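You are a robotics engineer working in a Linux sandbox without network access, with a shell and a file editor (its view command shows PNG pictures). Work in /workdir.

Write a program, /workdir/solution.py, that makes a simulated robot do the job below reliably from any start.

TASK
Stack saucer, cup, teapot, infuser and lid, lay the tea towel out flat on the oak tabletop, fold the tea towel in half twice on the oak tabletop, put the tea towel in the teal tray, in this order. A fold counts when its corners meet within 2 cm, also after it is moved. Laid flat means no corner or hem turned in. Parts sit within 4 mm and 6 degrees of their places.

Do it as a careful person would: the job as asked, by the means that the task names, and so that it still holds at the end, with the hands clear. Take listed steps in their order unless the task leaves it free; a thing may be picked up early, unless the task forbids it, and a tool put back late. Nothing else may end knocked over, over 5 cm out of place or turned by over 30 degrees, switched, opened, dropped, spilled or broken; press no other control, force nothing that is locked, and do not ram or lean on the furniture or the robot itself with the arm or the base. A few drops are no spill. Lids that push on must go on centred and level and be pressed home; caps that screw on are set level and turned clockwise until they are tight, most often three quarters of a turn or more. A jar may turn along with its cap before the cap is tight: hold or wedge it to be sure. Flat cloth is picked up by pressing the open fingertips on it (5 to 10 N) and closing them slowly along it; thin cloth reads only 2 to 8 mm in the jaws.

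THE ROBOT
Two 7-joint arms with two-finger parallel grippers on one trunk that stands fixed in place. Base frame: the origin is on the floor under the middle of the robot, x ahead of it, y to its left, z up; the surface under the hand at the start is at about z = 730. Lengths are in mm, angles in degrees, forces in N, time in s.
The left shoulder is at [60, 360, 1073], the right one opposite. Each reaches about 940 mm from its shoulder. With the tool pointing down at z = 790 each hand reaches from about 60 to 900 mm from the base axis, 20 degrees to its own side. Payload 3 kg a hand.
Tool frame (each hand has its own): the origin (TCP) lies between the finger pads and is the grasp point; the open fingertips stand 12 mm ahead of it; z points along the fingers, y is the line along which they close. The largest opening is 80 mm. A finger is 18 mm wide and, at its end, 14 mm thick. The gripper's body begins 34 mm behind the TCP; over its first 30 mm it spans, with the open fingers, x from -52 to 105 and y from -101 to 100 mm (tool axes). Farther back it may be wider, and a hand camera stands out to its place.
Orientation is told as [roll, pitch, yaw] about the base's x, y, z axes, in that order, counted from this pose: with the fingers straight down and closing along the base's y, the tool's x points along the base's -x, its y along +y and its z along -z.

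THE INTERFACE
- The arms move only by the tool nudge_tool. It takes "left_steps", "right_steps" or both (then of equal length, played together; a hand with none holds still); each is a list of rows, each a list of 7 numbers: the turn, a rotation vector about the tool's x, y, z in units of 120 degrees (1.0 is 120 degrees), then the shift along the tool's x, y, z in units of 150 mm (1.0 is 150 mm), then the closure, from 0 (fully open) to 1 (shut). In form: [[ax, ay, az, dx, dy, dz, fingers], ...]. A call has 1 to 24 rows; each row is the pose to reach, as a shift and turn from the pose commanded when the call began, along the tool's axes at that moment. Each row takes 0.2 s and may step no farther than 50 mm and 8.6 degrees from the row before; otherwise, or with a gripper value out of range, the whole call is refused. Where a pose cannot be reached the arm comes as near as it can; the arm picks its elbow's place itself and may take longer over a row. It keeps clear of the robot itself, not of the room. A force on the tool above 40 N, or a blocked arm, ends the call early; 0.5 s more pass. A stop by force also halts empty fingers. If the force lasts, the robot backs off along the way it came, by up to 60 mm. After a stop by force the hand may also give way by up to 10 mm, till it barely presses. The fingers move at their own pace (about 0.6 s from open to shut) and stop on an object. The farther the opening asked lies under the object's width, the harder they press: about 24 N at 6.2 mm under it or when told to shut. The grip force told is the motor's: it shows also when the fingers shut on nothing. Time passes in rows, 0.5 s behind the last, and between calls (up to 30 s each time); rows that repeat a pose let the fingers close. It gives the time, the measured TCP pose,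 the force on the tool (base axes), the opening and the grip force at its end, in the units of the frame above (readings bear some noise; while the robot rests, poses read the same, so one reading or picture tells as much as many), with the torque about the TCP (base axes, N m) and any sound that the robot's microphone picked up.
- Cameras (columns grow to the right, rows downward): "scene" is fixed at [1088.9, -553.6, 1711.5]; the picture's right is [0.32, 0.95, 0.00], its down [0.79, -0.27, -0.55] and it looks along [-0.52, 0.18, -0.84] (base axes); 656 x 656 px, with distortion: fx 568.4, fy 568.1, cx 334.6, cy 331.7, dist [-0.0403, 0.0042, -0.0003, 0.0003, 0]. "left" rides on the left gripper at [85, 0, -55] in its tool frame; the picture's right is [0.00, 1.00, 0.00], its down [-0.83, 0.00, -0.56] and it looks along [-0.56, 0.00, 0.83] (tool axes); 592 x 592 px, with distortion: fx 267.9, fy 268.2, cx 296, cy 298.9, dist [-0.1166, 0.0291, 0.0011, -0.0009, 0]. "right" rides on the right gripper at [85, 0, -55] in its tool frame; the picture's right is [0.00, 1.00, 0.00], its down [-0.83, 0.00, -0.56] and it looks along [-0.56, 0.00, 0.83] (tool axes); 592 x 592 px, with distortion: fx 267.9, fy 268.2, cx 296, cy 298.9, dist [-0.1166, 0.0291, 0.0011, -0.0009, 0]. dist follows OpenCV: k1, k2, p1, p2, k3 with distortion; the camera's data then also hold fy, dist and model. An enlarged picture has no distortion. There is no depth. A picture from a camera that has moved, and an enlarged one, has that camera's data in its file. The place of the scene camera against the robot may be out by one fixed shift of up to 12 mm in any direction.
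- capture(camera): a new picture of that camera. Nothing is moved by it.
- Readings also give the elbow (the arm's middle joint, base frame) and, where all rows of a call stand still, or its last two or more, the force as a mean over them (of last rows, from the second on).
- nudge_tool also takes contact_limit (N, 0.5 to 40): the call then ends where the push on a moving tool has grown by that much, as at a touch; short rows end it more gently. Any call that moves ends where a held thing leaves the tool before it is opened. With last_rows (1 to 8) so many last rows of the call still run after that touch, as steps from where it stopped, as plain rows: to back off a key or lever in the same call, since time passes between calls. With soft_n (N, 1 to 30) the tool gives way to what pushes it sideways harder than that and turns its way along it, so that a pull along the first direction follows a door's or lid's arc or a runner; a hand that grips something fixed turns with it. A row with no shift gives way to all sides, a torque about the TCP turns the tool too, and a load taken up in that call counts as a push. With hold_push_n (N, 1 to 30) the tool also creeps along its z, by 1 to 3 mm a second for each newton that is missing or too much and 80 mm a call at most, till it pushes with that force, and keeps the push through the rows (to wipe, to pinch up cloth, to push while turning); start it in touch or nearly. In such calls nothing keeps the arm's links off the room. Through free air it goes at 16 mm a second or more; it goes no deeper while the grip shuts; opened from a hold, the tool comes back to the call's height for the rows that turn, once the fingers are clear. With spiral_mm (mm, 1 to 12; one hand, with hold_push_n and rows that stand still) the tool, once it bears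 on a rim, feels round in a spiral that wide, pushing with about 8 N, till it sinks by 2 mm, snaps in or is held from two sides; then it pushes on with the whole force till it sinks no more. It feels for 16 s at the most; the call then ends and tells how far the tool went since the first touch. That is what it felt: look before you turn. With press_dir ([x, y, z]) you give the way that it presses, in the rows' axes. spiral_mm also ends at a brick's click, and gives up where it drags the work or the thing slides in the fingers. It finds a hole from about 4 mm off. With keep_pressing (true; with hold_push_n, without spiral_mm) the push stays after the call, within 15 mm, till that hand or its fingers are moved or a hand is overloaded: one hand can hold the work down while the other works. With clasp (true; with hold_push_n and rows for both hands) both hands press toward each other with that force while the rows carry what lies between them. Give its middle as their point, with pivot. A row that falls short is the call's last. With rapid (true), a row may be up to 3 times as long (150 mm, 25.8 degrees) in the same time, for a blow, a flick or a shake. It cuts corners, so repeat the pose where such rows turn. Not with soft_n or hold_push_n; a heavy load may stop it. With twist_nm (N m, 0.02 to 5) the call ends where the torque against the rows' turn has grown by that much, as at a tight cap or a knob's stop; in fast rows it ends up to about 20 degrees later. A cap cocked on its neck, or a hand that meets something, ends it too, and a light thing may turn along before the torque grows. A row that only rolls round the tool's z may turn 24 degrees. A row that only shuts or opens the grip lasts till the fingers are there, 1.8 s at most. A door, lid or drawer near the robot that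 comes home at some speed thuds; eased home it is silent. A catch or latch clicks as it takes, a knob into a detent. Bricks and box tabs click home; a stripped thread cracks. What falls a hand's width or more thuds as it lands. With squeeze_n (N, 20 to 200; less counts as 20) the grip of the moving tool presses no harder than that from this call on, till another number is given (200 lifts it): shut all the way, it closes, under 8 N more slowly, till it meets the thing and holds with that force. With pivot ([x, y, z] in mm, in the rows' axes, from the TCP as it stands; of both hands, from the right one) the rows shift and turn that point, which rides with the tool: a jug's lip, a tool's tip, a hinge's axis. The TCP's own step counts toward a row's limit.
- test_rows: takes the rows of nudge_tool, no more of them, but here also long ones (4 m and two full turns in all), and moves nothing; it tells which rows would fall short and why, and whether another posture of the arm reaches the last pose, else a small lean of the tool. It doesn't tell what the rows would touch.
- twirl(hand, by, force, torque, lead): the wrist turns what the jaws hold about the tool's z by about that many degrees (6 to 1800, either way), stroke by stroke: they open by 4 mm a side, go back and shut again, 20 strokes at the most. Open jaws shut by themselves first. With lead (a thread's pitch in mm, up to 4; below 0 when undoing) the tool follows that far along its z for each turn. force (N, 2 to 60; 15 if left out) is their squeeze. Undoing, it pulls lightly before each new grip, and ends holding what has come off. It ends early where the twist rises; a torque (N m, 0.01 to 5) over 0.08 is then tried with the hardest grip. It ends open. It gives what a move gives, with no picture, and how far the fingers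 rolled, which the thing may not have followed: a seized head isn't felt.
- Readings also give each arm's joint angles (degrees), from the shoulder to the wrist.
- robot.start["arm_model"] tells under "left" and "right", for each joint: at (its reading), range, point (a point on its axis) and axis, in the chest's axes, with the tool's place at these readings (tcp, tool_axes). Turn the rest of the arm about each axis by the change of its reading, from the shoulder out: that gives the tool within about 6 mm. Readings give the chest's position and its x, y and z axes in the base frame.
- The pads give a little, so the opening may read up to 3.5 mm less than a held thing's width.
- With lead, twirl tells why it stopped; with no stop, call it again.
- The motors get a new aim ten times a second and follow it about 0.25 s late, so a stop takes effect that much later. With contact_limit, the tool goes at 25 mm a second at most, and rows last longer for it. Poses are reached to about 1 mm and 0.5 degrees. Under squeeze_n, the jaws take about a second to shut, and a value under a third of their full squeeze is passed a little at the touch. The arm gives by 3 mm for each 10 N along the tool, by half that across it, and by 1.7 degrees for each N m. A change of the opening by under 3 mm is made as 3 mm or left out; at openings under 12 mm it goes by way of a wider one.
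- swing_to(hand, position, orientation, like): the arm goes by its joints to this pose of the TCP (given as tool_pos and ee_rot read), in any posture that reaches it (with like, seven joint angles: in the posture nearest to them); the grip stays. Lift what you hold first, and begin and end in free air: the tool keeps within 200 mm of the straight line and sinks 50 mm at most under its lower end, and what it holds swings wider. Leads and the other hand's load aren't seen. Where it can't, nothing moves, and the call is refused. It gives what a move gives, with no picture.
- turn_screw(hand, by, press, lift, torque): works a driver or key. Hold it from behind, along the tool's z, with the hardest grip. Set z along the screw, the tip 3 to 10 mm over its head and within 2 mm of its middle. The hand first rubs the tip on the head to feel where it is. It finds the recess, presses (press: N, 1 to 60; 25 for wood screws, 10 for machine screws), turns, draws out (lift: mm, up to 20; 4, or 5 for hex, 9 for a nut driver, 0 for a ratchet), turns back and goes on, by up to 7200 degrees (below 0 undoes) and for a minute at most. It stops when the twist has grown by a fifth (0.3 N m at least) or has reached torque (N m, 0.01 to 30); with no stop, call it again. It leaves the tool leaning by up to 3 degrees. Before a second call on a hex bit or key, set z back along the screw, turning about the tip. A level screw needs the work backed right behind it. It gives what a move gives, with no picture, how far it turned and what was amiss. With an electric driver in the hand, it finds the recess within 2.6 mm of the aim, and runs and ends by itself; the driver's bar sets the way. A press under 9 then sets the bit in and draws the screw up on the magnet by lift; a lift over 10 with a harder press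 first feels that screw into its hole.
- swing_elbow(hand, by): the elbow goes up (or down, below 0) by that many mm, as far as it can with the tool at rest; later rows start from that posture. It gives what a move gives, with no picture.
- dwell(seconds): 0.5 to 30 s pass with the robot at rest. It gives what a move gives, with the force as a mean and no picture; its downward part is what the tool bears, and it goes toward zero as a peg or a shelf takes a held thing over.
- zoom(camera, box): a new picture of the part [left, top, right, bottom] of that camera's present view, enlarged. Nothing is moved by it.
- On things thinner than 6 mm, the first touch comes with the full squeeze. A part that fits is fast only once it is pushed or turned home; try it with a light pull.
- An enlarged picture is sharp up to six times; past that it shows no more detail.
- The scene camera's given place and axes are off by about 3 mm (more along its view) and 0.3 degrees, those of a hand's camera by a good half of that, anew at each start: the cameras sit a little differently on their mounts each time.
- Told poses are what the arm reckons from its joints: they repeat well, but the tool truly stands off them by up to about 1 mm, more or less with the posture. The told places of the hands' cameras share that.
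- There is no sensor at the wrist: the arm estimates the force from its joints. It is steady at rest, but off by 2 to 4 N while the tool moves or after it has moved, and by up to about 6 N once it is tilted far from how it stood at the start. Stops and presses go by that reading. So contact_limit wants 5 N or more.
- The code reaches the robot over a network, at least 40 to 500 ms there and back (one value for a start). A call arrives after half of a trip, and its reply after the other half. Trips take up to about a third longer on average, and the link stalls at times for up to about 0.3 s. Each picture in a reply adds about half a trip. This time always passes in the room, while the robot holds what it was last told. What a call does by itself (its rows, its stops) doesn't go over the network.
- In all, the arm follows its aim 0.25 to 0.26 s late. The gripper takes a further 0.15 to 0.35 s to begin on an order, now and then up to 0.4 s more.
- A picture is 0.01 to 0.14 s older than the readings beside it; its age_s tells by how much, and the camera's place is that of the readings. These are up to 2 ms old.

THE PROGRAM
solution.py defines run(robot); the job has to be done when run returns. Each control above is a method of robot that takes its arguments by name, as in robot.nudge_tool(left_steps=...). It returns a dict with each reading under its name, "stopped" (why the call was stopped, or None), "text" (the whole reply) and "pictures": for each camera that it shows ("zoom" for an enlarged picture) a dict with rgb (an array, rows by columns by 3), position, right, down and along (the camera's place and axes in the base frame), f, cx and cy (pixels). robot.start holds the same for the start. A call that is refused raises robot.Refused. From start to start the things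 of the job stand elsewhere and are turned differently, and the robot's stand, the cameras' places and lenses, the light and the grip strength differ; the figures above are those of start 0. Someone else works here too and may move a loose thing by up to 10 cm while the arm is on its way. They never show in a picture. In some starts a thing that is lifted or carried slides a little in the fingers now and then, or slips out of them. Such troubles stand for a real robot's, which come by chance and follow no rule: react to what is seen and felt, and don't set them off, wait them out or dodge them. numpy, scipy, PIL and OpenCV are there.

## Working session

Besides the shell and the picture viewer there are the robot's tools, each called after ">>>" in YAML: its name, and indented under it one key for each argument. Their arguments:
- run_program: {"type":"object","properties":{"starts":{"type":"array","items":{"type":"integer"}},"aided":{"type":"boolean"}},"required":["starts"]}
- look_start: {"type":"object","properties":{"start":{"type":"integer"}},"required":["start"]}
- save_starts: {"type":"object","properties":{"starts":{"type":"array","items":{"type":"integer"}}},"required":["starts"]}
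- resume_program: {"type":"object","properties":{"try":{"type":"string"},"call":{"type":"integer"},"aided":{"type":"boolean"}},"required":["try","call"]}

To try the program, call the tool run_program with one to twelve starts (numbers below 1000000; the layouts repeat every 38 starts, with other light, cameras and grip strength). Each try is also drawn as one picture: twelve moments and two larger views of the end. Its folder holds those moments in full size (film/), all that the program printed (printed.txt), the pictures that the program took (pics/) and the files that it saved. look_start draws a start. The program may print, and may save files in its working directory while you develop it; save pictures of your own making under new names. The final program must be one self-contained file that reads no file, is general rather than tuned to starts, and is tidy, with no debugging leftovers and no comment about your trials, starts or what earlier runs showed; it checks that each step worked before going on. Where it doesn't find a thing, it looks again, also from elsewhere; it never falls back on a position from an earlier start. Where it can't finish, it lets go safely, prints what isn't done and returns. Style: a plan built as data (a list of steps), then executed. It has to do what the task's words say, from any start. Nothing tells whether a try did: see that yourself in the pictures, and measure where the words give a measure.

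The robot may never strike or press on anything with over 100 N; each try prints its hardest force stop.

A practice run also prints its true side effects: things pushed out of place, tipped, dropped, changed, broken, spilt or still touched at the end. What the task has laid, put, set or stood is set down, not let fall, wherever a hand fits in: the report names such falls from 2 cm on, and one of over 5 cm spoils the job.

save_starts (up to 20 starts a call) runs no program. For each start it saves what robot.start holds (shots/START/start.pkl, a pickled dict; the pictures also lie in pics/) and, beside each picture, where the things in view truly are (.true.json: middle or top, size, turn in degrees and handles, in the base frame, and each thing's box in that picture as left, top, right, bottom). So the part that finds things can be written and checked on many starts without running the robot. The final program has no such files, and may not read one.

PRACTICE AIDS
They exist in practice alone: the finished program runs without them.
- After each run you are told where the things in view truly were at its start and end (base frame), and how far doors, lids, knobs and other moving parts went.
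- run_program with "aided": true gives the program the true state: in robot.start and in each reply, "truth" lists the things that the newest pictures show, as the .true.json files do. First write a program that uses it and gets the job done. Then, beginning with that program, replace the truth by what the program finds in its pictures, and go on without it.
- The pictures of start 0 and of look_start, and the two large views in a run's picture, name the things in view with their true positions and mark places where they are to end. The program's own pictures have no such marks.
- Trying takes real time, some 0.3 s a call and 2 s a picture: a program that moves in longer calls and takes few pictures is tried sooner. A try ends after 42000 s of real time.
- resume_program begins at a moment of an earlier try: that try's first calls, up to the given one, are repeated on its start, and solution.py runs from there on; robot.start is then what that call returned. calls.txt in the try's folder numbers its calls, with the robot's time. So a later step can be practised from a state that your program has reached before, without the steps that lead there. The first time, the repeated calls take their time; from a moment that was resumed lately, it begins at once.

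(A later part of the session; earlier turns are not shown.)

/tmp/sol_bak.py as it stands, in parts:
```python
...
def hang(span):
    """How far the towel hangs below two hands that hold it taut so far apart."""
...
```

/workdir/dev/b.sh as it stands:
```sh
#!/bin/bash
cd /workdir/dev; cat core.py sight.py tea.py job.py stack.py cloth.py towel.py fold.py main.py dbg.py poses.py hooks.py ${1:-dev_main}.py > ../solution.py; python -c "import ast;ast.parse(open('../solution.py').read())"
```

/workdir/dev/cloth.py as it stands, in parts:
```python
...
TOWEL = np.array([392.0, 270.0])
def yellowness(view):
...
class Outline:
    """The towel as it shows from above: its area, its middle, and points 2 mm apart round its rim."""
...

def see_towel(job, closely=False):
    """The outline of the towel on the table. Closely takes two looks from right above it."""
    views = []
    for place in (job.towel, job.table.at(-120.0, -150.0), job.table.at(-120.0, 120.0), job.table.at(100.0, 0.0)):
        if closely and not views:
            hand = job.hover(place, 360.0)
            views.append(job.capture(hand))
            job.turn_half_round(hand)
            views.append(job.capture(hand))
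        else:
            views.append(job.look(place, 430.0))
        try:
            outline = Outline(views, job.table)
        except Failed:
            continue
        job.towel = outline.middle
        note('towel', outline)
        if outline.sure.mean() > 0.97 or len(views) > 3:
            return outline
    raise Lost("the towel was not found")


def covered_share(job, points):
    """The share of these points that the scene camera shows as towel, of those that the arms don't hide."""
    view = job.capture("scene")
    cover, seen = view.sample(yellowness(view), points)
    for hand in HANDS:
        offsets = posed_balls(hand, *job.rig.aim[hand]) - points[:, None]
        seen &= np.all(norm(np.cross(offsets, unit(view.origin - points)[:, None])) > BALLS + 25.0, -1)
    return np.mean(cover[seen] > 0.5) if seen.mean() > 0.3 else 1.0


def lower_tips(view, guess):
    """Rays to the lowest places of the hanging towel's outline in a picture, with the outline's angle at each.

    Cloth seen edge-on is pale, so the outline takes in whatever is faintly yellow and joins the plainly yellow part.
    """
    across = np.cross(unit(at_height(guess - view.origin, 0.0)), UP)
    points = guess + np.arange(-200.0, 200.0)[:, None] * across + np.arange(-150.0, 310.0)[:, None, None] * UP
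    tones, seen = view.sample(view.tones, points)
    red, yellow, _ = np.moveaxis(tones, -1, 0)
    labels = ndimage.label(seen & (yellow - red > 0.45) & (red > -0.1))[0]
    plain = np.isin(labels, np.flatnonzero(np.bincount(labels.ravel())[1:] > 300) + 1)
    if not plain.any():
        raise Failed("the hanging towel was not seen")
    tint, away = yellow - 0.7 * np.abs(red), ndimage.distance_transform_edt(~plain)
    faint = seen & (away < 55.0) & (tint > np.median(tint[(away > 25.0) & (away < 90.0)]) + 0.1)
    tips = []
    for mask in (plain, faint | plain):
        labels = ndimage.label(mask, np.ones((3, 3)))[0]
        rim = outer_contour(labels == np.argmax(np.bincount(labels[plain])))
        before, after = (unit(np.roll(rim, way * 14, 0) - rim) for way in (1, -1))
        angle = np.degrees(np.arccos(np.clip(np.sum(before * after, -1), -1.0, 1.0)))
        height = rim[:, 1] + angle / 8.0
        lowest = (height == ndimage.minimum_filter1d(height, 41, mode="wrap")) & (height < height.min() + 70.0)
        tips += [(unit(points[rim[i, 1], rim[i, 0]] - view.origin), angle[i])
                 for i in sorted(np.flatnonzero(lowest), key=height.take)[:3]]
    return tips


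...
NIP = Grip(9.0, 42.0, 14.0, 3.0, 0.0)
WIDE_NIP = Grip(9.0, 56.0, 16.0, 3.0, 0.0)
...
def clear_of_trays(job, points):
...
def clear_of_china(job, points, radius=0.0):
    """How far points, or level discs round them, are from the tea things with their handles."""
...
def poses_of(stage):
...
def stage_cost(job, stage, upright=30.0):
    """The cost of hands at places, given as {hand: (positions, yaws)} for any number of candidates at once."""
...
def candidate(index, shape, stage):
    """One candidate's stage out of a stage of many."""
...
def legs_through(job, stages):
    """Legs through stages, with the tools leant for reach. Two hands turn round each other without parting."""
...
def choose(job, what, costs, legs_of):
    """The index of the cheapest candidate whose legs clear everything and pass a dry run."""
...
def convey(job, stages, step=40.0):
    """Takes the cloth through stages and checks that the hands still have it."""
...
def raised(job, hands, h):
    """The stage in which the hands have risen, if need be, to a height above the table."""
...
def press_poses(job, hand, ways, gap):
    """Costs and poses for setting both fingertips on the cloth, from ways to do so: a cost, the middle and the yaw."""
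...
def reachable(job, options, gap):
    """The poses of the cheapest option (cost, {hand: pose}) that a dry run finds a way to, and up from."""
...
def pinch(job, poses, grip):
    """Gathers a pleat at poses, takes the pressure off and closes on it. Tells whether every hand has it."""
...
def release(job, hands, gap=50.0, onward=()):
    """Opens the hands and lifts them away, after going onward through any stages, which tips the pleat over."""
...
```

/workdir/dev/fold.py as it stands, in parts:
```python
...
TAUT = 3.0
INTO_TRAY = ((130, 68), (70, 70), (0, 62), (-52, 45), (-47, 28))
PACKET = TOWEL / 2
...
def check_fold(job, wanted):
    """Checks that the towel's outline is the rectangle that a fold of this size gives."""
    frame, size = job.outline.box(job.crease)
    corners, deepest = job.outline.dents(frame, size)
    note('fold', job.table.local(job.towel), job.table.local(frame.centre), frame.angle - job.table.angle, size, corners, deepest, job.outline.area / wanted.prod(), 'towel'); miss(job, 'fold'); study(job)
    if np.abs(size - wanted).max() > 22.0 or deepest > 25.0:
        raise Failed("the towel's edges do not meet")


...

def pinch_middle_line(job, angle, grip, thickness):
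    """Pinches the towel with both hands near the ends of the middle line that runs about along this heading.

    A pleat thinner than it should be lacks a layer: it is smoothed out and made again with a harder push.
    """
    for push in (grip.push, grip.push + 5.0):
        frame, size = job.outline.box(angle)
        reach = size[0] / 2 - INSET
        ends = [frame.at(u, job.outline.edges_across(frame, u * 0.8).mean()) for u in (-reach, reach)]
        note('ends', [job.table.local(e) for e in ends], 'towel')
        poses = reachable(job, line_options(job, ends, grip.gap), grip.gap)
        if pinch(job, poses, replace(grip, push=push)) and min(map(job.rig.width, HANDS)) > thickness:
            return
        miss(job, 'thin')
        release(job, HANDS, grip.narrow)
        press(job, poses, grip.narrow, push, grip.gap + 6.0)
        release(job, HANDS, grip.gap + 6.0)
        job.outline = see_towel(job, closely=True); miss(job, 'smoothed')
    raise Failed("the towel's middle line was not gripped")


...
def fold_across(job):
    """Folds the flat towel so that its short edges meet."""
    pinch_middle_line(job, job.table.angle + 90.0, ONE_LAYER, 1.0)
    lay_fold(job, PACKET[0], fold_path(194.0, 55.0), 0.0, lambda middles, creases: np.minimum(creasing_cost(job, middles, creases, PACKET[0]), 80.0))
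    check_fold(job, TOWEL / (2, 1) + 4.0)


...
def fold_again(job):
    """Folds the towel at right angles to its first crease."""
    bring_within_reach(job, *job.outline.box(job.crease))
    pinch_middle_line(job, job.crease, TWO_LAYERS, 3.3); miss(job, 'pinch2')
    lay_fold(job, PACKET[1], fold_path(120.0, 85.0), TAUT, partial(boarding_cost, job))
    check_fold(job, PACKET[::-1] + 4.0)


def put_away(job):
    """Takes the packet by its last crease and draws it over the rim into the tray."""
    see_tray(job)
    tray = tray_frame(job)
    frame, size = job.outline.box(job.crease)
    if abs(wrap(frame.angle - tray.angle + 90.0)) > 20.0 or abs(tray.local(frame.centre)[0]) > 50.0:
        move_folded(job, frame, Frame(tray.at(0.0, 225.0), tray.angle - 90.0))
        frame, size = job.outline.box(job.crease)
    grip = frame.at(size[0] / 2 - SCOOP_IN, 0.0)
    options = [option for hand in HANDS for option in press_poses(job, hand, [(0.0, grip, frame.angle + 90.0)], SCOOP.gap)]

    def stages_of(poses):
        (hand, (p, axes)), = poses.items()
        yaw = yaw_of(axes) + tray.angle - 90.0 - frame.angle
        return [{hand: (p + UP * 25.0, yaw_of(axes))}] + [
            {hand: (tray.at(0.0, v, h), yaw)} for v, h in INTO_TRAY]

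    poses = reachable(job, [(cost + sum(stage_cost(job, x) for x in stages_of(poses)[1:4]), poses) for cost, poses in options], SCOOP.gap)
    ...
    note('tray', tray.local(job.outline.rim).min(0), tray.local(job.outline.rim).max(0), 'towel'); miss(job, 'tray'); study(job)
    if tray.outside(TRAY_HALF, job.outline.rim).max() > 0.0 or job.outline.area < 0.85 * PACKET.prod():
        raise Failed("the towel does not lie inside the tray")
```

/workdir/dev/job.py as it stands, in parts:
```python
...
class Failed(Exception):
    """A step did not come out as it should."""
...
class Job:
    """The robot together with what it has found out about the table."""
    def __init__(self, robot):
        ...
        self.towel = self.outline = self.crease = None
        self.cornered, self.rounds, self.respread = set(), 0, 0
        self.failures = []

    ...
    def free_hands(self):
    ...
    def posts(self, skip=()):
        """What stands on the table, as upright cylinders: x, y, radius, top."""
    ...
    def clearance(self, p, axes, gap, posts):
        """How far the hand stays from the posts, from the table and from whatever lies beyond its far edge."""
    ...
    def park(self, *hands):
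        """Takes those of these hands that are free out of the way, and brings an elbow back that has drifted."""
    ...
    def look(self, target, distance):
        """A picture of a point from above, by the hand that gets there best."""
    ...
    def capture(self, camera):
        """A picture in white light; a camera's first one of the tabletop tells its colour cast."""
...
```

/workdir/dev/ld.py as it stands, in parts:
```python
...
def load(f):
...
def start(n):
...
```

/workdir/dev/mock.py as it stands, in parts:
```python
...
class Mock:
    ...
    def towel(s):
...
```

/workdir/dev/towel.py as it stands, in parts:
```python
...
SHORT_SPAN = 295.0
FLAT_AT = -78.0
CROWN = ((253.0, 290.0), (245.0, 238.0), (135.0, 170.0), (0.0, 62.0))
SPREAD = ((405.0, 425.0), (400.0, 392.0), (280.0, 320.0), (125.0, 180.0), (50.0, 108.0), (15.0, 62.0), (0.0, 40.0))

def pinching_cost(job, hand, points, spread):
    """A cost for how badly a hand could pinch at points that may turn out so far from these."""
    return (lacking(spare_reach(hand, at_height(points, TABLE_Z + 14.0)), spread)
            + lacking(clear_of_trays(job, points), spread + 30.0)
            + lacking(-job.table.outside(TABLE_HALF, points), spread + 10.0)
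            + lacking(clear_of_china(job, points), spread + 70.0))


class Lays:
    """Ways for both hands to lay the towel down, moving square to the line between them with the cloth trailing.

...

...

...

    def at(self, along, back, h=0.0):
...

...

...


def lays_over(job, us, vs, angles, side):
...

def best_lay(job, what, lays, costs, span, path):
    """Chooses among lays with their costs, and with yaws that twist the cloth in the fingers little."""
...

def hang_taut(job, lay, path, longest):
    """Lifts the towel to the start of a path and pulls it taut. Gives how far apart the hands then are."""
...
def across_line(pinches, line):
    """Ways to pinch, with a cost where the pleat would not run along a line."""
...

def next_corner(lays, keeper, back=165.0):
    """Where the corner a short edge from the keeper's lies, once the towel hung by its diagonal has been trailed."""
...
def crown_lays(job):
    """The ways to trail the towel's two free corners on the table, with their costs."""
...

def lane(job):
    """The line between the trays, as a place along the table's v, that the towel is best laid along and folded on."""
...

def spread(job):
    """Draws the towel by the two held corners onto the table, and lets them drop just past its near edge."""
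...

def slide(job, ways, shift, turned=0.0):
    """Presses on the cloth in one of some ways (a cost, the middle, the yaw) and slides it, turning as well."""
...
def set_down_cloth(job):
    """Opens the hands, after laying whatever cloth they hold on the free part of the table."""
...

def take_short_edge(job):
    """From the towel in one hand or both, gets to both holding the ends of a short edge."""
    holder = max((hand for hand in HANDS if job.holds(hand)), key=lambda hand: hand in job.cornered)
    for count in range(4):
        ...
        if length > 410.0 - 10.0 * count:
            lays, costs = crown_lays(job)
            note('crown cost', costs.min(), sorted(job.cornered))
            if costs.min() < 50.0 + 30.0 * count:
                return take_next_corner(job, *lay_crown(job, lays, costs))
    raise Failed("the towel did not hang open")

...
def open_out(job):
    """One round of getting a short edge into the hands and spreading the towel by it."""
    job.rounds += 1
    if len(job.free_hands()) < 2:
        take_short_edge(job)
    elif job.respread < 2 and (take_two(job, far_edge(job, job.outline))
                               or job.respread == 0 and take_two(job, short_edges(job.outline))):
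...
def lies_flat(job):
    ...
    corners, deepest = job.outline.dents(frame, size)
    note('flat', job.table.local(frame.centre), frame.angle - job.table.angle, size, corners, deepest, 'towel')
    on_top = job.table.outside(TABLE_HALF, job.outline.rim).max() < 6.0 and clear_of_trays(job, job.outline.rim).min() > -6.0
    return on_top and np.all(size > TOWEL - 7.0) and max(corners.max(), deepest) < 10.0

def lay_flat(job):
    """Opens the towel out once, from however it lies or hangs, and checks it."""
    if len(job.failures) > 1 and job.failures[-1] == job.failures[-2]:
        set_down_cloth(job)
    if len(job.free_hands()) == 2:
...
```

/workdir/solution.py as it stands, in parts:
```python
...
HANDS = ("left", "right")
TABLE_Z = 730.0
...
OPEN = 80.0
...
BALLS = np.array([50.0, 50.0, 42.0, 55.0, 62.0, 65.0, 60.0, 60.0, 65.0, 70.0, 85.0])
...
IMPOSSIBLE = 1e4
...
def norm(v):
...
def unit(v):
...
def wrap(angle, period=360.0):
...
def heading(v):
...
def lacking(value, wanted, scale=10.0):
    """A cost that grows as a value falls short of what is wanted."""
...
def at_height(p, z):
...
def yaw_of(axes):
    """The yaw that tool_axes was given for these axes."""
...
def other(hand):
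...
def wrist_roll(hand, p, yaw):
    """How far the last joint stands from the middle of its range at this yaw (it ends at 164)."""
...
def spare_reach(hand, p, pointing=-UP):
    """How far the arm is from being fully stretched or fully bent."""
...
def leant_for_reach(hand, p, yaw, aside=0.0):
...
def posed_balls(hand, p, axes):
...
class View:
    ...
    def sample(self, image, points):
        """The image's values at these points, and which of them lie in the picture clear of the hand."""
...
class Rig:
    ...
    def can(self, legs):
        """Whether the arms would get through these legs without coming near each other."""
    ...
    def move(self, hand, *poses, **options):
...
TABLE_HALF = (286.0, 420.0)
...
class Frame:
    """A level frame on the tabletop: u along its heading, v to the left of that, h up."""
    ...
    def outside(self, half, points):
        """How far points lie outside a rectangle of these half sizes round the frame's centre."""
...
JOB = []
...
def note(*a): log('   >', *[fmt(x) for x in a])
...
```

View /workdir/view/a.png

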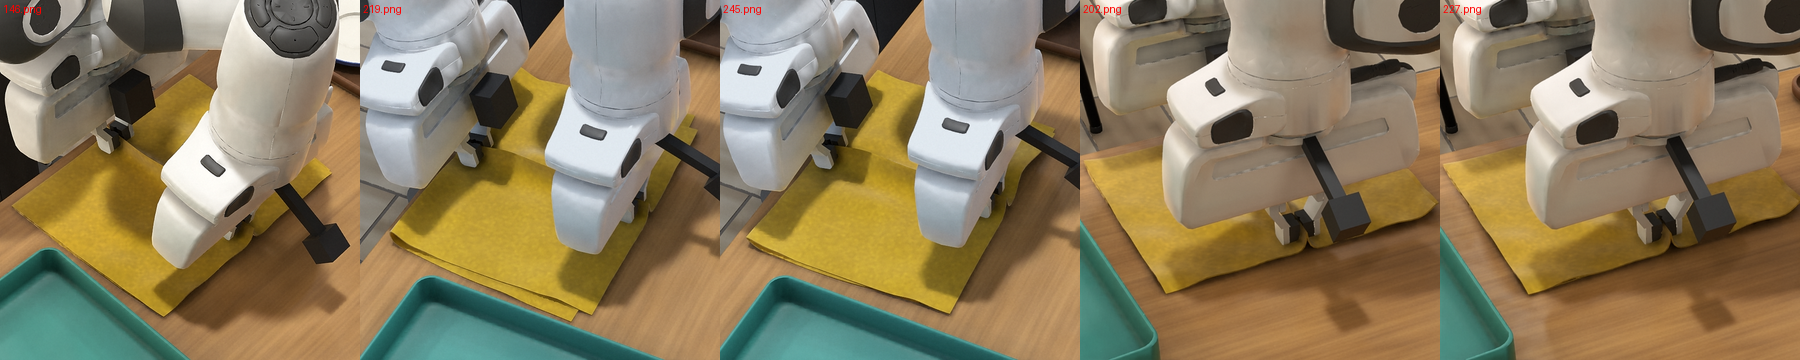

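```bash
cd /workdir; mkdir -p dev/b063; cp dev/{core,sight,tea,job,stack,cloth,towel,fold,main,hooks}.py dev/b063/
python - <<'E'
import re
p='/workdir/dev/towel.py'; s=open(p).read()
def sub(old,new):
    global s
    assert s.count(old)==1,(s.count(old),old[:60]); s=s.replace(old,new)
def block(start,end,new):
    global s
    i,j=s.index(start),s.index(end); s=s[:i]+new+s[j:]
sub('FLAT_AT = -78.0','FLAT_AT = -73.0')
sub('CROWN = ((253.0, 290.0), (245.0, 238.0), (135.0, 170.0), (0.0, 62.0))','CROWN = ((253.0, 275.0), (245.0, 215.0), (125.0, 150.0), (0.0, 62.0))')
block('def pinching_cost','class Lays','''def pinching_cost(job, hand, points, spread):
    """A cost for how badly a hand could pinch at points that may turn out so far from these."""
    return (lacking(spare_reach(hand, at_height(points, TABLE_Z + 14.0)), spread - 15.0)
            + lacking(clear_of_trays(job, points), spread + 45.0, 4.0)
            + lacking(-job.table.outside(TABLE_HALF, points), spread + 15.0, 4.0)
            + lacking(clear_of_china(job, points), spread + 70.0, 6.0))


''')
block('def best_lay','def hang_taut','''def best_lay(job, what, lays, costs, span, path, twisting=None):
    """Chooses among lays with their costs, and with yaws that twist the cloth little more than is asked by hand."""
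    aim = job.rig.aim
    line = heading(aim["right"][0] - aim["left"][0])
    asked = [(twisting or {}).get(hand, 0.0) for hand in HANDS]
    reach = sum(lacking(spare_reach(hand, p), -60.0, 20.0)
                for stage in lays.stages(span, path[::3]) for hand, (p, _) in stage.items())
    best = np.argsort(costs + reach)[:120, None, None]
    twists = np.meshgrid(*[np.arange(-90.0, 91.0, 30.0)] * 2)
    lays = Lays(*lays[best].fields[:4], *(yaw_of(aim[hand][1]) - line + x + twist for hand, x, twist in zip(HANDS, asked, twists)))
    stages = lays.stages(span, path)
    costs = costs[best] + sum((twist / 20.0) ** 2 for twist in twists) + sum(stage_cost(job, x) for x in stages) / 3
    for hand, x in zip(HANDS, asked):
        roll = wrist_roll(hand, *stages[0][hand]) - wrist_roll(hand, aim[hand][0], yaw_of(aim[hand][1]))
        costs += IMPOSSIBLE * (np.abs(roll - x) > 190.0)
    lift = raised(job, HANDS, 200.0)
    return lays[choose(job, what, costs, lambda index: legs_through(job, [lift] + lays[index].stages(span, path)))]


''')
block('def next_corner','def lane','''def next_corner(lays, keeper, back=158.0):
    """Where the corner a short edge from the keeper's lies, once the towel hung by its diagonal has been trailed."""
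    return lays.at(105.0 if keeper == "right" else -105.0, back)


def edge_cost(job, keeper, held, yaw, corner, spread):
    """The cost of pinching a corner while the keeper holds the one next to it."""
    hand, line = other(keeper), heading(held - corner)
    pinches = [stage_cost(job, {hand: (at_height(corner, TABLE_Z + 14.0), line + half_turn), keeper: (held, yaw)})
               for half_turn in (0.0, 180.0)]
    return pinching_cost(job, hand, corner, spread) + np.minimum(*pinches) / 2


def crown_plans(job):
    """For each hand as the keeper: the least cost, and the ways with their costs, to trail the two free corners.

    Which of them comes out on top changes with the keeper and with the way of trailing, so a choice that has
    failed is not made again at once.
    """
    grid = np.meshgrid(np.arange(-220.0, 161.0, 20.0), np.arange(-180.0, 101.0, 20.0), np.arange(-135.0, -44.0, 15.0), (1.0, -1.0))
    u, v, angle, side = (x.ravel() for x in grid)
    every = Lays(*job.table.at(u, v).T[:2], job.table.angle + angle, side, 0.0, 180.0)
    plans = []
    for keeper in HANDS:
        touchdown = next_corner(every, keeper, CROWN[1][0] + 15.0)
        costs = lacking(np.minimum(-job.table.outside(TABLE_HALF, touchdown), clear_of_trays(job, touchdown)), 50.0, 4.0)
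        costs += np.abs(angle + 90.0) / 10.0 + 60.0 * (keeper not in job.cornered) + 70.0 * (winding(keeper, side) == job.winding)
        for (back, h), along in product(CROWN, np.linspace(-230.0, 230.0, 9)):
            hem = every.at(along, back, h - min(h, 222.0, 380.0 - 1.45 * abs(along)))
            costs += lacking(clear_of_china(job, hem), 45.0, 5.0)
        best = np.argsort(costs + pinching_cost(job, other(keeper), next_corner(every, keeper), 40.0))[:900]
        lays = every[best]
        stages = lays.stages(450.0, CROWN)
        costs = costs[best] + edge_cost(job, keeper, *stages[-1][keeper], next_corner(lays, keeper), 40.0)
        whole = costs + sum(stage_cost(job, stages[i]) for i in (0, 2, 3)) / 3
        best = np.argsort(whole)[:100]
        plans.append((whole.min(), keeper, lays[best], costs[best]))
    return plans


def winding(keeper, side):
    return side if keeper == "left" else -side


def lay_crown(job, keeper, lays, costs):
    """Pulls the diagonal taut and trails the corners that hang below it on the table.

    Gives where the corner next to the keeper should lie.
    """
    lay = best_lay(job, "hang the towel by its diagonal", lays, costs, 450.0, CROWN)
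    span = hang_taut(job, lay, CROWN, 475.0) - 8.0
    note('crown', 'held', keeper, lay.side)
    if span > 454.0:
        job.cornered = set(HANDS)
    convey(job, lay.stages(span, CROWN), step=30.0)
    job.winding = winding(keeper, lay.side)
    return next_corner(lay, keeper)


def lean_away(job, keeper, place):
    """Leans the keeper's tool so that its arm leaves room over a place."""
    p, axes = job.rig.aim[keeper]
    for aside in (0.5, 0.25):
        leant = leant_for_reach(keeper, p, yaw_of(axes), unit(at_height(place - p, 0.0)) * aside)
        if job.clearance(p, leant, 0.0, job.posts()) > 20.0 and job.rig.can([{keeper: (p, leant)}]):
            job.rig.move(keeper, (p, leant))
            return


def make_room(job, keeper, corner):
    """Moves the keeper so that the other hand can pinch a corner, drawing that along if need be. Gives its new place."""
    job.park(other(keeper))
    p, axes = job.rig.aim[keeper]
    places = Frame(p, 0.0).grid(160.0, 160.0, 20.0, 62.0)
    away = at_height(places - corner, 0.0)
    drawn = np.maximum(norm(away) - 238.0, 0.0)
    corners = corner + unit(away) * drawn[..., None]
    stage = {keeper: (places, yaw_of(axes) + wrap(heading(away) - heading(p - corner)))}
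    costs = edge_cost(job, keeper, *stage[keeper], corners, 15.0) + norm(places - p) / 8.0 + drawn / 5.0 + lacking(norm(away), 215.0)
    index = choose(job, "make room at the towel's corner", costs, lambda index: legs_through(job, [candidate(index, costs.shape, stage)]))
    convey(job, [candidate(index, costs.shape, stage)], step=25.0)
    return corners[index]


def take_next_corner(job, keeper, place):
    """Lets the other hand go and pinches with it the corner that lies near a place."""
    hand, grip, cramped = other(keeper), NIP, False
    for _ in range(3):
        lean_away(job, keeper, place)
        release(job, [hand] * (job.rig.gap[hand] < OPEN))
        held = at_height(job.rig.aim[keeper][0], TABLE_Z)
        tips = Outline([job.look(place, 340.0)], job.table).tips()
        note('tips', job.table.local(place), [(job.table.local(tip.point)[:2].astype(int), int(tip.angle)) for tip in tips], 'towel')
        tips = [tip for tip in tips if 125.0 < norm(tip.point - held) < 280.0 and norm(tip.point - place) < 100.0 and tip.angle < 125.0]
        if not tips:
            raise Failed("the towel's next corner did not show")
        tip = min(tips, key=lambda tip: norm(tip.point - place) + 2.0 * abs(tip.angle - 90.0))
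        options = press_poses(job, hand, across_line(tip.pinches, tip.point - held), grip.gap)
        try:
            poses = reachable(job, [option for option in options if cramped or option[0] < 110.0], grip.gap)
        except Failed:
            place, cramped = make_room(job, keeper, tip.point), True
            continue
        if pinch(job, poses, grip):
            return
        place, grip = tip.point, WIDE_NIP
    raise Failed("the towel's next corner was not gripped")


''')
block('def spread(job)','def slide(job','''def spread(job, keeper=None):
    """Draws the towel by the two held corners onto the table, and lets them drop just past its near edge.

    If it does not come out in its full width, a corner that was taken in the air may be twisted: it is turned.
    """
    middle = lane(job)
    lays = lays_over(job, np.arange(-342.0, -279.0, 12.0), middle + np.arange(-48.0, 25.0, 12.0), -90.0, 1.0)
    u, v, _ = job.table.local(lays.at(0.0, 0.0)).T
    costs = np.abs(u + 318.0) / 2.0 + np.abs(v - middle) / 2.0
    costs += lacking(clear_of_trays(job, job.table.at(-100.0, v)), TOWEL[1] / 2 + 10.0, 3.0)
    for twist in (0.0, -150.0, 300.0) if keeper else (0.0,):
        lay = best_lay(job, "spread the towel", lays, costs, 235.0, SPREAD, {keeper: twist * job.winding})
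        span = hang_taut(job, lay, SPREAD, SHORT_SPAN + 10.0)
        if span > SHORT_SPAN:
            raise Failed("the hands did not have a short edge of the towel")
        note('edge', 'held', keeper, twist * job.winding, [int(wrap(g)) for g in lay.grips])
        convey(job, lay.stages(span - 6.0, SPREAD), step=30.0)
        job.towel = lay.at(0.0, 200.0)
        width = scene_width(job, Frame(lay.at(0.0, 275.0), job.table.angle))
        note('share', width, 'towel')
        if width > TOWEL[1] - 35.0:
            break
    else:
        raise Failed("the towel did not open on the table")
    job.winding = 0.0
    apart = lay.stages(span + 60.0, ((-8.0, 48.0),))
    clear = all(job.clearance(*pose, 50.0, job.posts()) > 15.0 for pose in poses_of(apart[0]).values())
    release(job, HANDS, 50.0, apart * clear)


''')
sub('''    """From the towel in one hand or both, gets to both holding the ends of a short edge."""''','''    """From the towel in one hand or both, gets to both holding the ends of a short edge. Gives the keeper."""''')
sub('''            lays, costs = crown_lays(job)
            note('crown cost', costs.min(), sorted(job.cornered))
            if costs.min() < 50.0 + 30.0 * count:
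                return take_next_corner(job, *lay_crown(job, lays, costs))
''','''            plans = crown_plans(job)
            cost, keeper, lays, costs = min(plans, key=lambda plan: plan[0])
            note('crown cost', [plan[0] for plan in plans], sorted(job.cornered), job.winding)
            if keeper in job.cornered or count:
                take_next_corner(job, keeper, lay_crown(job, keeper, lays, costs))
                return keeper
''')
sub('''    job.rounds += 1
    if len(job.free_hands()) < 2:
        take_short_edge(job)
''','''    job.rounds, keeper = job.rounds + 1, None
    if len(job.free_hands()) < 2:
        keeper = take_short_edge(job)
''')
sub('''        take_short_edge(job)
    spread(job)
''','''        keeper = take_short_edge(job)
    spread(job, keeper)
''')
sub('''size, corners, deepest, 'towel')
    on_top''','''size, corners, deepest, job.outline.bluntness(frame, size), 'towel')
    on_top''')
sub('''    return on_top and np.all(size > TOWEL - 7.0) and max(corners.max(), deepest) < 10.0''',
'''    straight = np.all(size > TOWEL - 6.0) and corners.max() < 18.0 and deepest < 13.0
    return on_top and straight and job.outline.bluntness(frame, size).max() < 7.0''')
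sub('''    if len(job.failures) > 1 and job.failures[-1] == job.failures[-2]:
        set_down_cloth(job)''','''    if len(job.failures) > 2 and len(set(job.failures[-3:])) == 1:
        job.failures.clear()
        set_down_cloth(job)''')
open(p,'w').write(s)

p='/workdir/dev/cloth.py'; s=open(p).read()
sub('''

def see_towel(job''','''
    def bluntness(self, frame, size):
        """How far the rim stays from the point where its two straight runs would meet, at each corner."""
        local, gaps = frame.local(self.rim)[:, :2], []
        for signs in product((-1, 1), repeat=2):
            inside = size / 2 - local * signs
            runs = [inside[(inside[:, axis] < 25.0) & (np.abs(inside[:, 1 - axis] - 42.0) < 17.0), axis] for axis in (0, 1)]
            gaps.append(norm(inside - [np.median(run) for run in runs]).min() if all(map(len, runs)) else np.inf)
        return np.array(gaps)


def see_towel(job''')
block('def covered_share','def lower_tips','''def scene_width(job, frame):
    """How wide the scene camera shows the towel across a frame's u axis, near its centre, where no arm hides it."""
    view, points = job.capture("scene"), frame.grid(30.0, 220.0, 5.0, 2.0)
    cover, seen = view.sample(yellowness(view), points)
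    for hand in HANDS:
        offsets = posed_balls(hand, *job.rig.aim[hand]) - points[..., None, :]
        seen &= np.all(norm(np.cross(offsets, unit(view.origin - points)[..., None, :])) > BALLS + 15.0, -1)
    hidden = ~seen & (np.abs(frame.local(points)[..., 1]) < TOWEL[1] / 2)
    note('hidden', hidden.mean())
    return 5.0 * np.median(np.sum((cover > 0.5) & seen | hidden, 1))


def gathered_width(job, frame, size):
    """The greatest width across a frame's u axis that the cameras of the pinching hands show of the towel."""
    points, widths = frame.grid(size[0] / 2 - 12.0, 160.0, 2.0, 3.0), [0.0]
    ends = np.abs(frame.local(points[0])[:, 1]) > 91.0
    for view in map(job.capture, HANDS):
        cover, seen = (x[:, ends] for x in view.sample(yellowness(view), points))
        rows = 182.0 + 2.0 * np.sum((cover > 0.5) & seen, 1)
        widths.append(ndimage.median_filter(rows, 7, mode="nearest").max())
        note('rows', rows[::8].astype(int))
    return max(widths)


''')
open(p,'w').write(s)

p='/workdir/dev/job.py'; s=open(p).read()
sub('self.cornered, self.rounds, self.respread = set(), 0, 0','self.cornered, self.rounds, self.respread, self.winding = set(), 0, 0, 0.0')
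open(p,'w').write(s)

p='/workdir/dev/fold.py'; s=open(p).read()
sub('INTO_TRAY = ((130, 68), (70, 70), (0, 62), (-52, 45), (-47, 28))','INTO_TRAY = ((160.0, 120.0), (85.0, 125.0), (18.0, 100.0), (-33.0, 55.0), (-28.0, 28.0))')
sub('''def pinch_middle_line(job, angle, grip, thickness):''','''def pinch_middle_line(job, angle, grip, layers):''')
sub('''    A pleat thinner than it should be lacks a layer: it is smoothed out and made again with a harder push.
    """
    for push in (grip.push, grip.push + 5.0):''','''    A pleat that has not drawn in the ends of every layer is smoothed out and made again with a harder push.
    """
    for push in grip.push + np.array([0.0, 5.0, 8.0]):''')
sub('''        if pinch(job, poses, replace(grip, push=push)) and min(map(job.rig.width, HANDS)) > thickness:
            return
''','''        gripped = pinch(job, poses, replace(grip, push=push))
        width = gathered_width(job, frame, size) if layers > 1 else 0.0
        note('width', width, size[1])
        if gripped and width < size[1] - 20.0:
            return
''')
sub("ONE_LAYER, 1.0)","ONE_LAYER, 1)"); sub("TWO_LAYERS, 3.3)","TWO_LAYERS, 2)")
sub('''    if np.abs(size - wanted).max() > 22.0 or deepest > 25.0:''','''    if np.any(np.abs(size - wanted) > (10.0, 15.0)) or max(corners.max(), deepest) > 12.5:''')
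sub('''job.outline.rim).max() > 0.0 or''','''job.outline.rim).max() > 3.0 or''')
open(p,'w').write(s)
E
grep -n "layers\|push" dev/fold.py | head; cat > dev/hooks.py <<'E'

WALL = time.time()
CAP = [80, 95]
def begin(job): JOB.append(job)
def go_on(job, step):
    note('STEP', step.what, job.rig.reading['time_s'], int(time.time() - WALL))
    return time.time() - WALL < CAP[step.action is not lay_flat] * 60
def study(job): pass
E
dev/b.sh; cat > /tmp/cp.py <<'E'
import sys,pickle,numpy as np,time
G={'__name__':'sol'}; exec(compile(open('/workdir/solution.py').read(),'solution.py','exec'),G); globals().update(G)
class R: start=pickle.load(open('/workdir/shots/0/start.pkl','rb'))
for n in (0,4,32,1,3,26,7,2,10,9,12):
    G['START']=n; job=Job(R); G['setup'](job); job.placings={p:x for p,x in job.placings.items() if p.name!='other'}; job.cornered=set(HANDS); t=time.time(); out=[]
    for w in (1.,-1.):
        job.winding=w
        for c,k,lays,costs in crown_plans(job):
            l=lays[0]; pen=winding(k,l.side)==w
            if not pen: out.append('%s%+d c%d mid%s a%d tip%s'%(k[0],l.side,c,job.table.local(l.at(0,0))[:2].round().astype(int).tolist(),l.angle-job.table.angle,job.table.local(next_corner(l,k))[:2].round().astype(int).tolist()))
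    print(n,' | '.join(out),'%.1fs'%(time.time()-t))
E
python /tmp/cp.py
```

```text
86:def pinch_middle_line(job, angle, grip, layers):
89:    A pleat that has not drawn in the ends of every layer is smoothed out and made again with a harder push.
91:    for push in grip.push + np.array([0.0, 5.0, 8.0]):
97:        gripped = pinch(job, poses, replace(grip, push=push))
98:        width = gathered_width(job, frame, size) if layers > 1 else 0.0
104:        press(job, poses, grip.narrow, push, grip.gap + 6.0)
0 l-1 c3 mid[100, -20] a-75 tip[-80, 41] | l+1 c9 mid[-180, -180] a-75 tip[-55, -38] | r-1 c521 mid[60, 20] a-120 tip[-129, 8] 0.7s
4 l-1 c4 mid[100, -20] a-75 tip[-80, 41] | l+1 c9 mid[-220, -140] a-75 tip[-95, 2] | r-1 c689 mid[-20, 100] a-105 tip[-200, 39] 0.7s
32 l-1 c0 mid[80, -80] a-90 tip[-78, 25] | l+1 c19 mid[-140, -180] a-75 tip[-15, -38] | r-1 c95 mid[60, -40] a-120 tip[-129, -52] 0.7s
1 l-1 c0 mid[40, -120] a-90 tip[-118, -15] | r+1 c40 mid[-180, 100] a-135 tip[-143, -86] | l+1 c3 mid[-180, -180] a-75 tip[-55, -38] | r-1 c8 mid[40, -120] a-120 tip[-149, -132] 0.7s
3 l-1 c0 mid[120, -80] a-90 tip[-38, 25] | r+1 c21 mid[-180, -160] a-45 tip[6, -123] | l+1 c2 mid[-180, -180] a-75 tip[-55, -38] | r-1 c1 mid[160, -20] a-90 tip[2, -125] 0.7s
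26 l-1 c0 mid[160, -60] a-90 tip[2, 45] | r+1 c23 mid[-200, -120] a-60 tip[-11, -132] | l+1 c2 mid[-180, -180] a-75 tip[-55, -38] | r-1 c0 mid[160, -20] a-90 tip[2, -125] 0.7s
7 l-1 c0 mid[40, -140] a-90 tip[-118, -35] | r+1 c14 mid[-220, -120] a-60 tip[-31, -132] | l+1 c2 mid[-180, -180] a-75 tip[-55, -38] | r-1 c2 mid[160, -20] a-90 tip[2, -125] 0.7s
2 l-1 c2 mid[0, -140] a-105 tip[-125, 2] | r+1 c33 mid[-220, -120] a-60 tip[-31, -132] | l+1 c19 mid[-180, -80] a-135 tip[6, -117] | r-1 c12 mid[40, -100] a-120 tip[-149, -112] 0.7s
10 l-1 c2 mid[0, -140] a-105 tip[-125, 2] | r+1 c30 mid[-220, -120] a-60 tip[-31, -132] | l+1 c35 mid[-180, 100] a-135 tip[6, 63] | r-1 c12 mid[40, -100] a-120 tip[-149, -112] 0.7s
9 l-1 c2 mid[0, -140] a-105 tip[-125, 2] | r+1 c30 mid[-160, 100] a-135 tip[-123, -86] | l+1 c21 mid[-180, -80] a-135 tip[6, -117] | r-1 c19 mid[40, -100] a-120 tip[-149, -112] 0.7s
12 l-1 c3 mid[-40, -180] a-120 tip[-124, -10] | r+1 c30 mid[-160, 100] a-135 tip[-123, -86] | l+1 c36 mid[-180, 100] a-135 tip[6, 63] | r-1 c14 mid[40, -100] a-120 tip[-149, -112] 0.7s
```

```bash
cd /workdir; ls; ls dev; wc -l dev/*.py solution.py; cat dev/b.sh
```

```text
dev
old
pics
runs
shots
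solution.py
start0
view
air.py
b.sh
b062
b063
c1.py
cloth.py
cloth_061.py
core.py
crop.py
dbg.py
dev_main.py
e1.py
e10.py
e11.py
e12.py
e13.py
e14.py
e2.py
e20.py
e21.py
e22.py
e23.py
e24.py
e25.py
e26.py
e27.py
e28.py
e29.py
e3.py
e30.py
e31.py
e32.py
e33.py
e4.py
e5.py
e6.py
e7.py
e8.py
e9.py
ex.py
f1.py
fake.py
fold.py
fold_061.py
hooks.py
ik.py
job.py
k.txt
ld.py
lib0.py
m.sh
m1.py
m2.py
main.py
mock.py
mont.py
p1.py
p10.py
p11.py
p12.py
p13.py
p14.py
p15.py
p2.py
p3.py
p4.py
p5.py
p6.py
p7.py
p8.py
p9.py
plan1.py
plan2.py
plan3.py
poses.py
s.sh
show.py
sight.py
stack.py
summ.py
summ2.py
tea.py
top.py
towel.py
towel_061.py
towel_oldfold.py
tv.py
x.sh
x27.py
x28.py
x29.py
    26 dev/air.py
    12 dev/c1.py
   424 dev/cloth.py
   382 dev/cloth_061.py
   378 dev/core.py
    11 dev/crop.py
    71 dev/dbg.py
     6 dev/dev_main.py
    12 dev/e1.py
    22 dev/e10.py
    19 dev/e11.py
    18 dev/e12.py
    11 dev/e13.py
    34 dev/e14.py
    48 dev/e2.py
    45 dev/e20.py
    15 dev/e21.py
    22 dev/e22.py
    19 dev/e23.py
    25 dev/e24.py
    57 dev/e25.py
    83 dev/e26.py
    96 dev/e27.py
   107 dev/e28.py
   105 dev/e29.py
    42 dev/e3.py
    25 dev/e30.py
     7 dev/e31.py
    18 dev/e32.py
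    25 dev/e33.py
    20 dev/e4.py
    10 dev/e5.py
    13 dev/e6.py
    16 dev/e7.py
    19 dev/e8.py
    26 dev/e9.py
    53 dev/ex.py
    47 dev/f1.py
    34 dev/fake.py
   202 dev/fold.py
   172 dev/fold_061.py
     8 dev/hooks.py
    23 dev/ik.py
   216 dev/job.py
    36 dev/ld.py
    60 dev/lib0.py
    11 dev/m1.py
    21 dev/m2.py
    54 dev/main.py
    92 dev/mock.py
    10 dev/mont.py
    30 dev/p1.py
     9 dev/p10.py
    10 dev/p11.py
    14 dev/p12.py
    16 dev/p13.py
     8 dev/p14.py
     9 dev/p15.py
    23 dev/p2.py
    25 dev/p3.py
    10 dev/p4.py
     9 dev/p5.py
    18 dev/p6.py
    18 dev/p7.py
     9 dev/p8.py
    16 dev/p9.py
    25 dev/plan1.py
    11 dev/plan2.py
     9 dev/plan3.py
    23 dev/poses.py
    11 dev/show.py
   128 dev/sight.py
   233 dev/stack.py
    22 dev/summ.py
    17 dev/summ2.py
   192 dev/tea.py
    25 dev/top.py
   521 dev/towel.py
   410 dev/towel_061.py
    82 dev/towel_oldfold.py
    18 dev/tv.py
    49 dev/x27.py
    60 dev/x28.py
    58 dev/x29.py
  2456 solution.py
  7882 total
#!/bin/bash
cd /workdir/dev; cat core.py sight.py tea.py job.py stack.py cloth.py towel.py fold.py main.py dbg.py poses.py hooks.py ${1:-dev_main}.py > ../solution.py; python -c "import ast;ast.parse(open('../solution.py').read())"
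```

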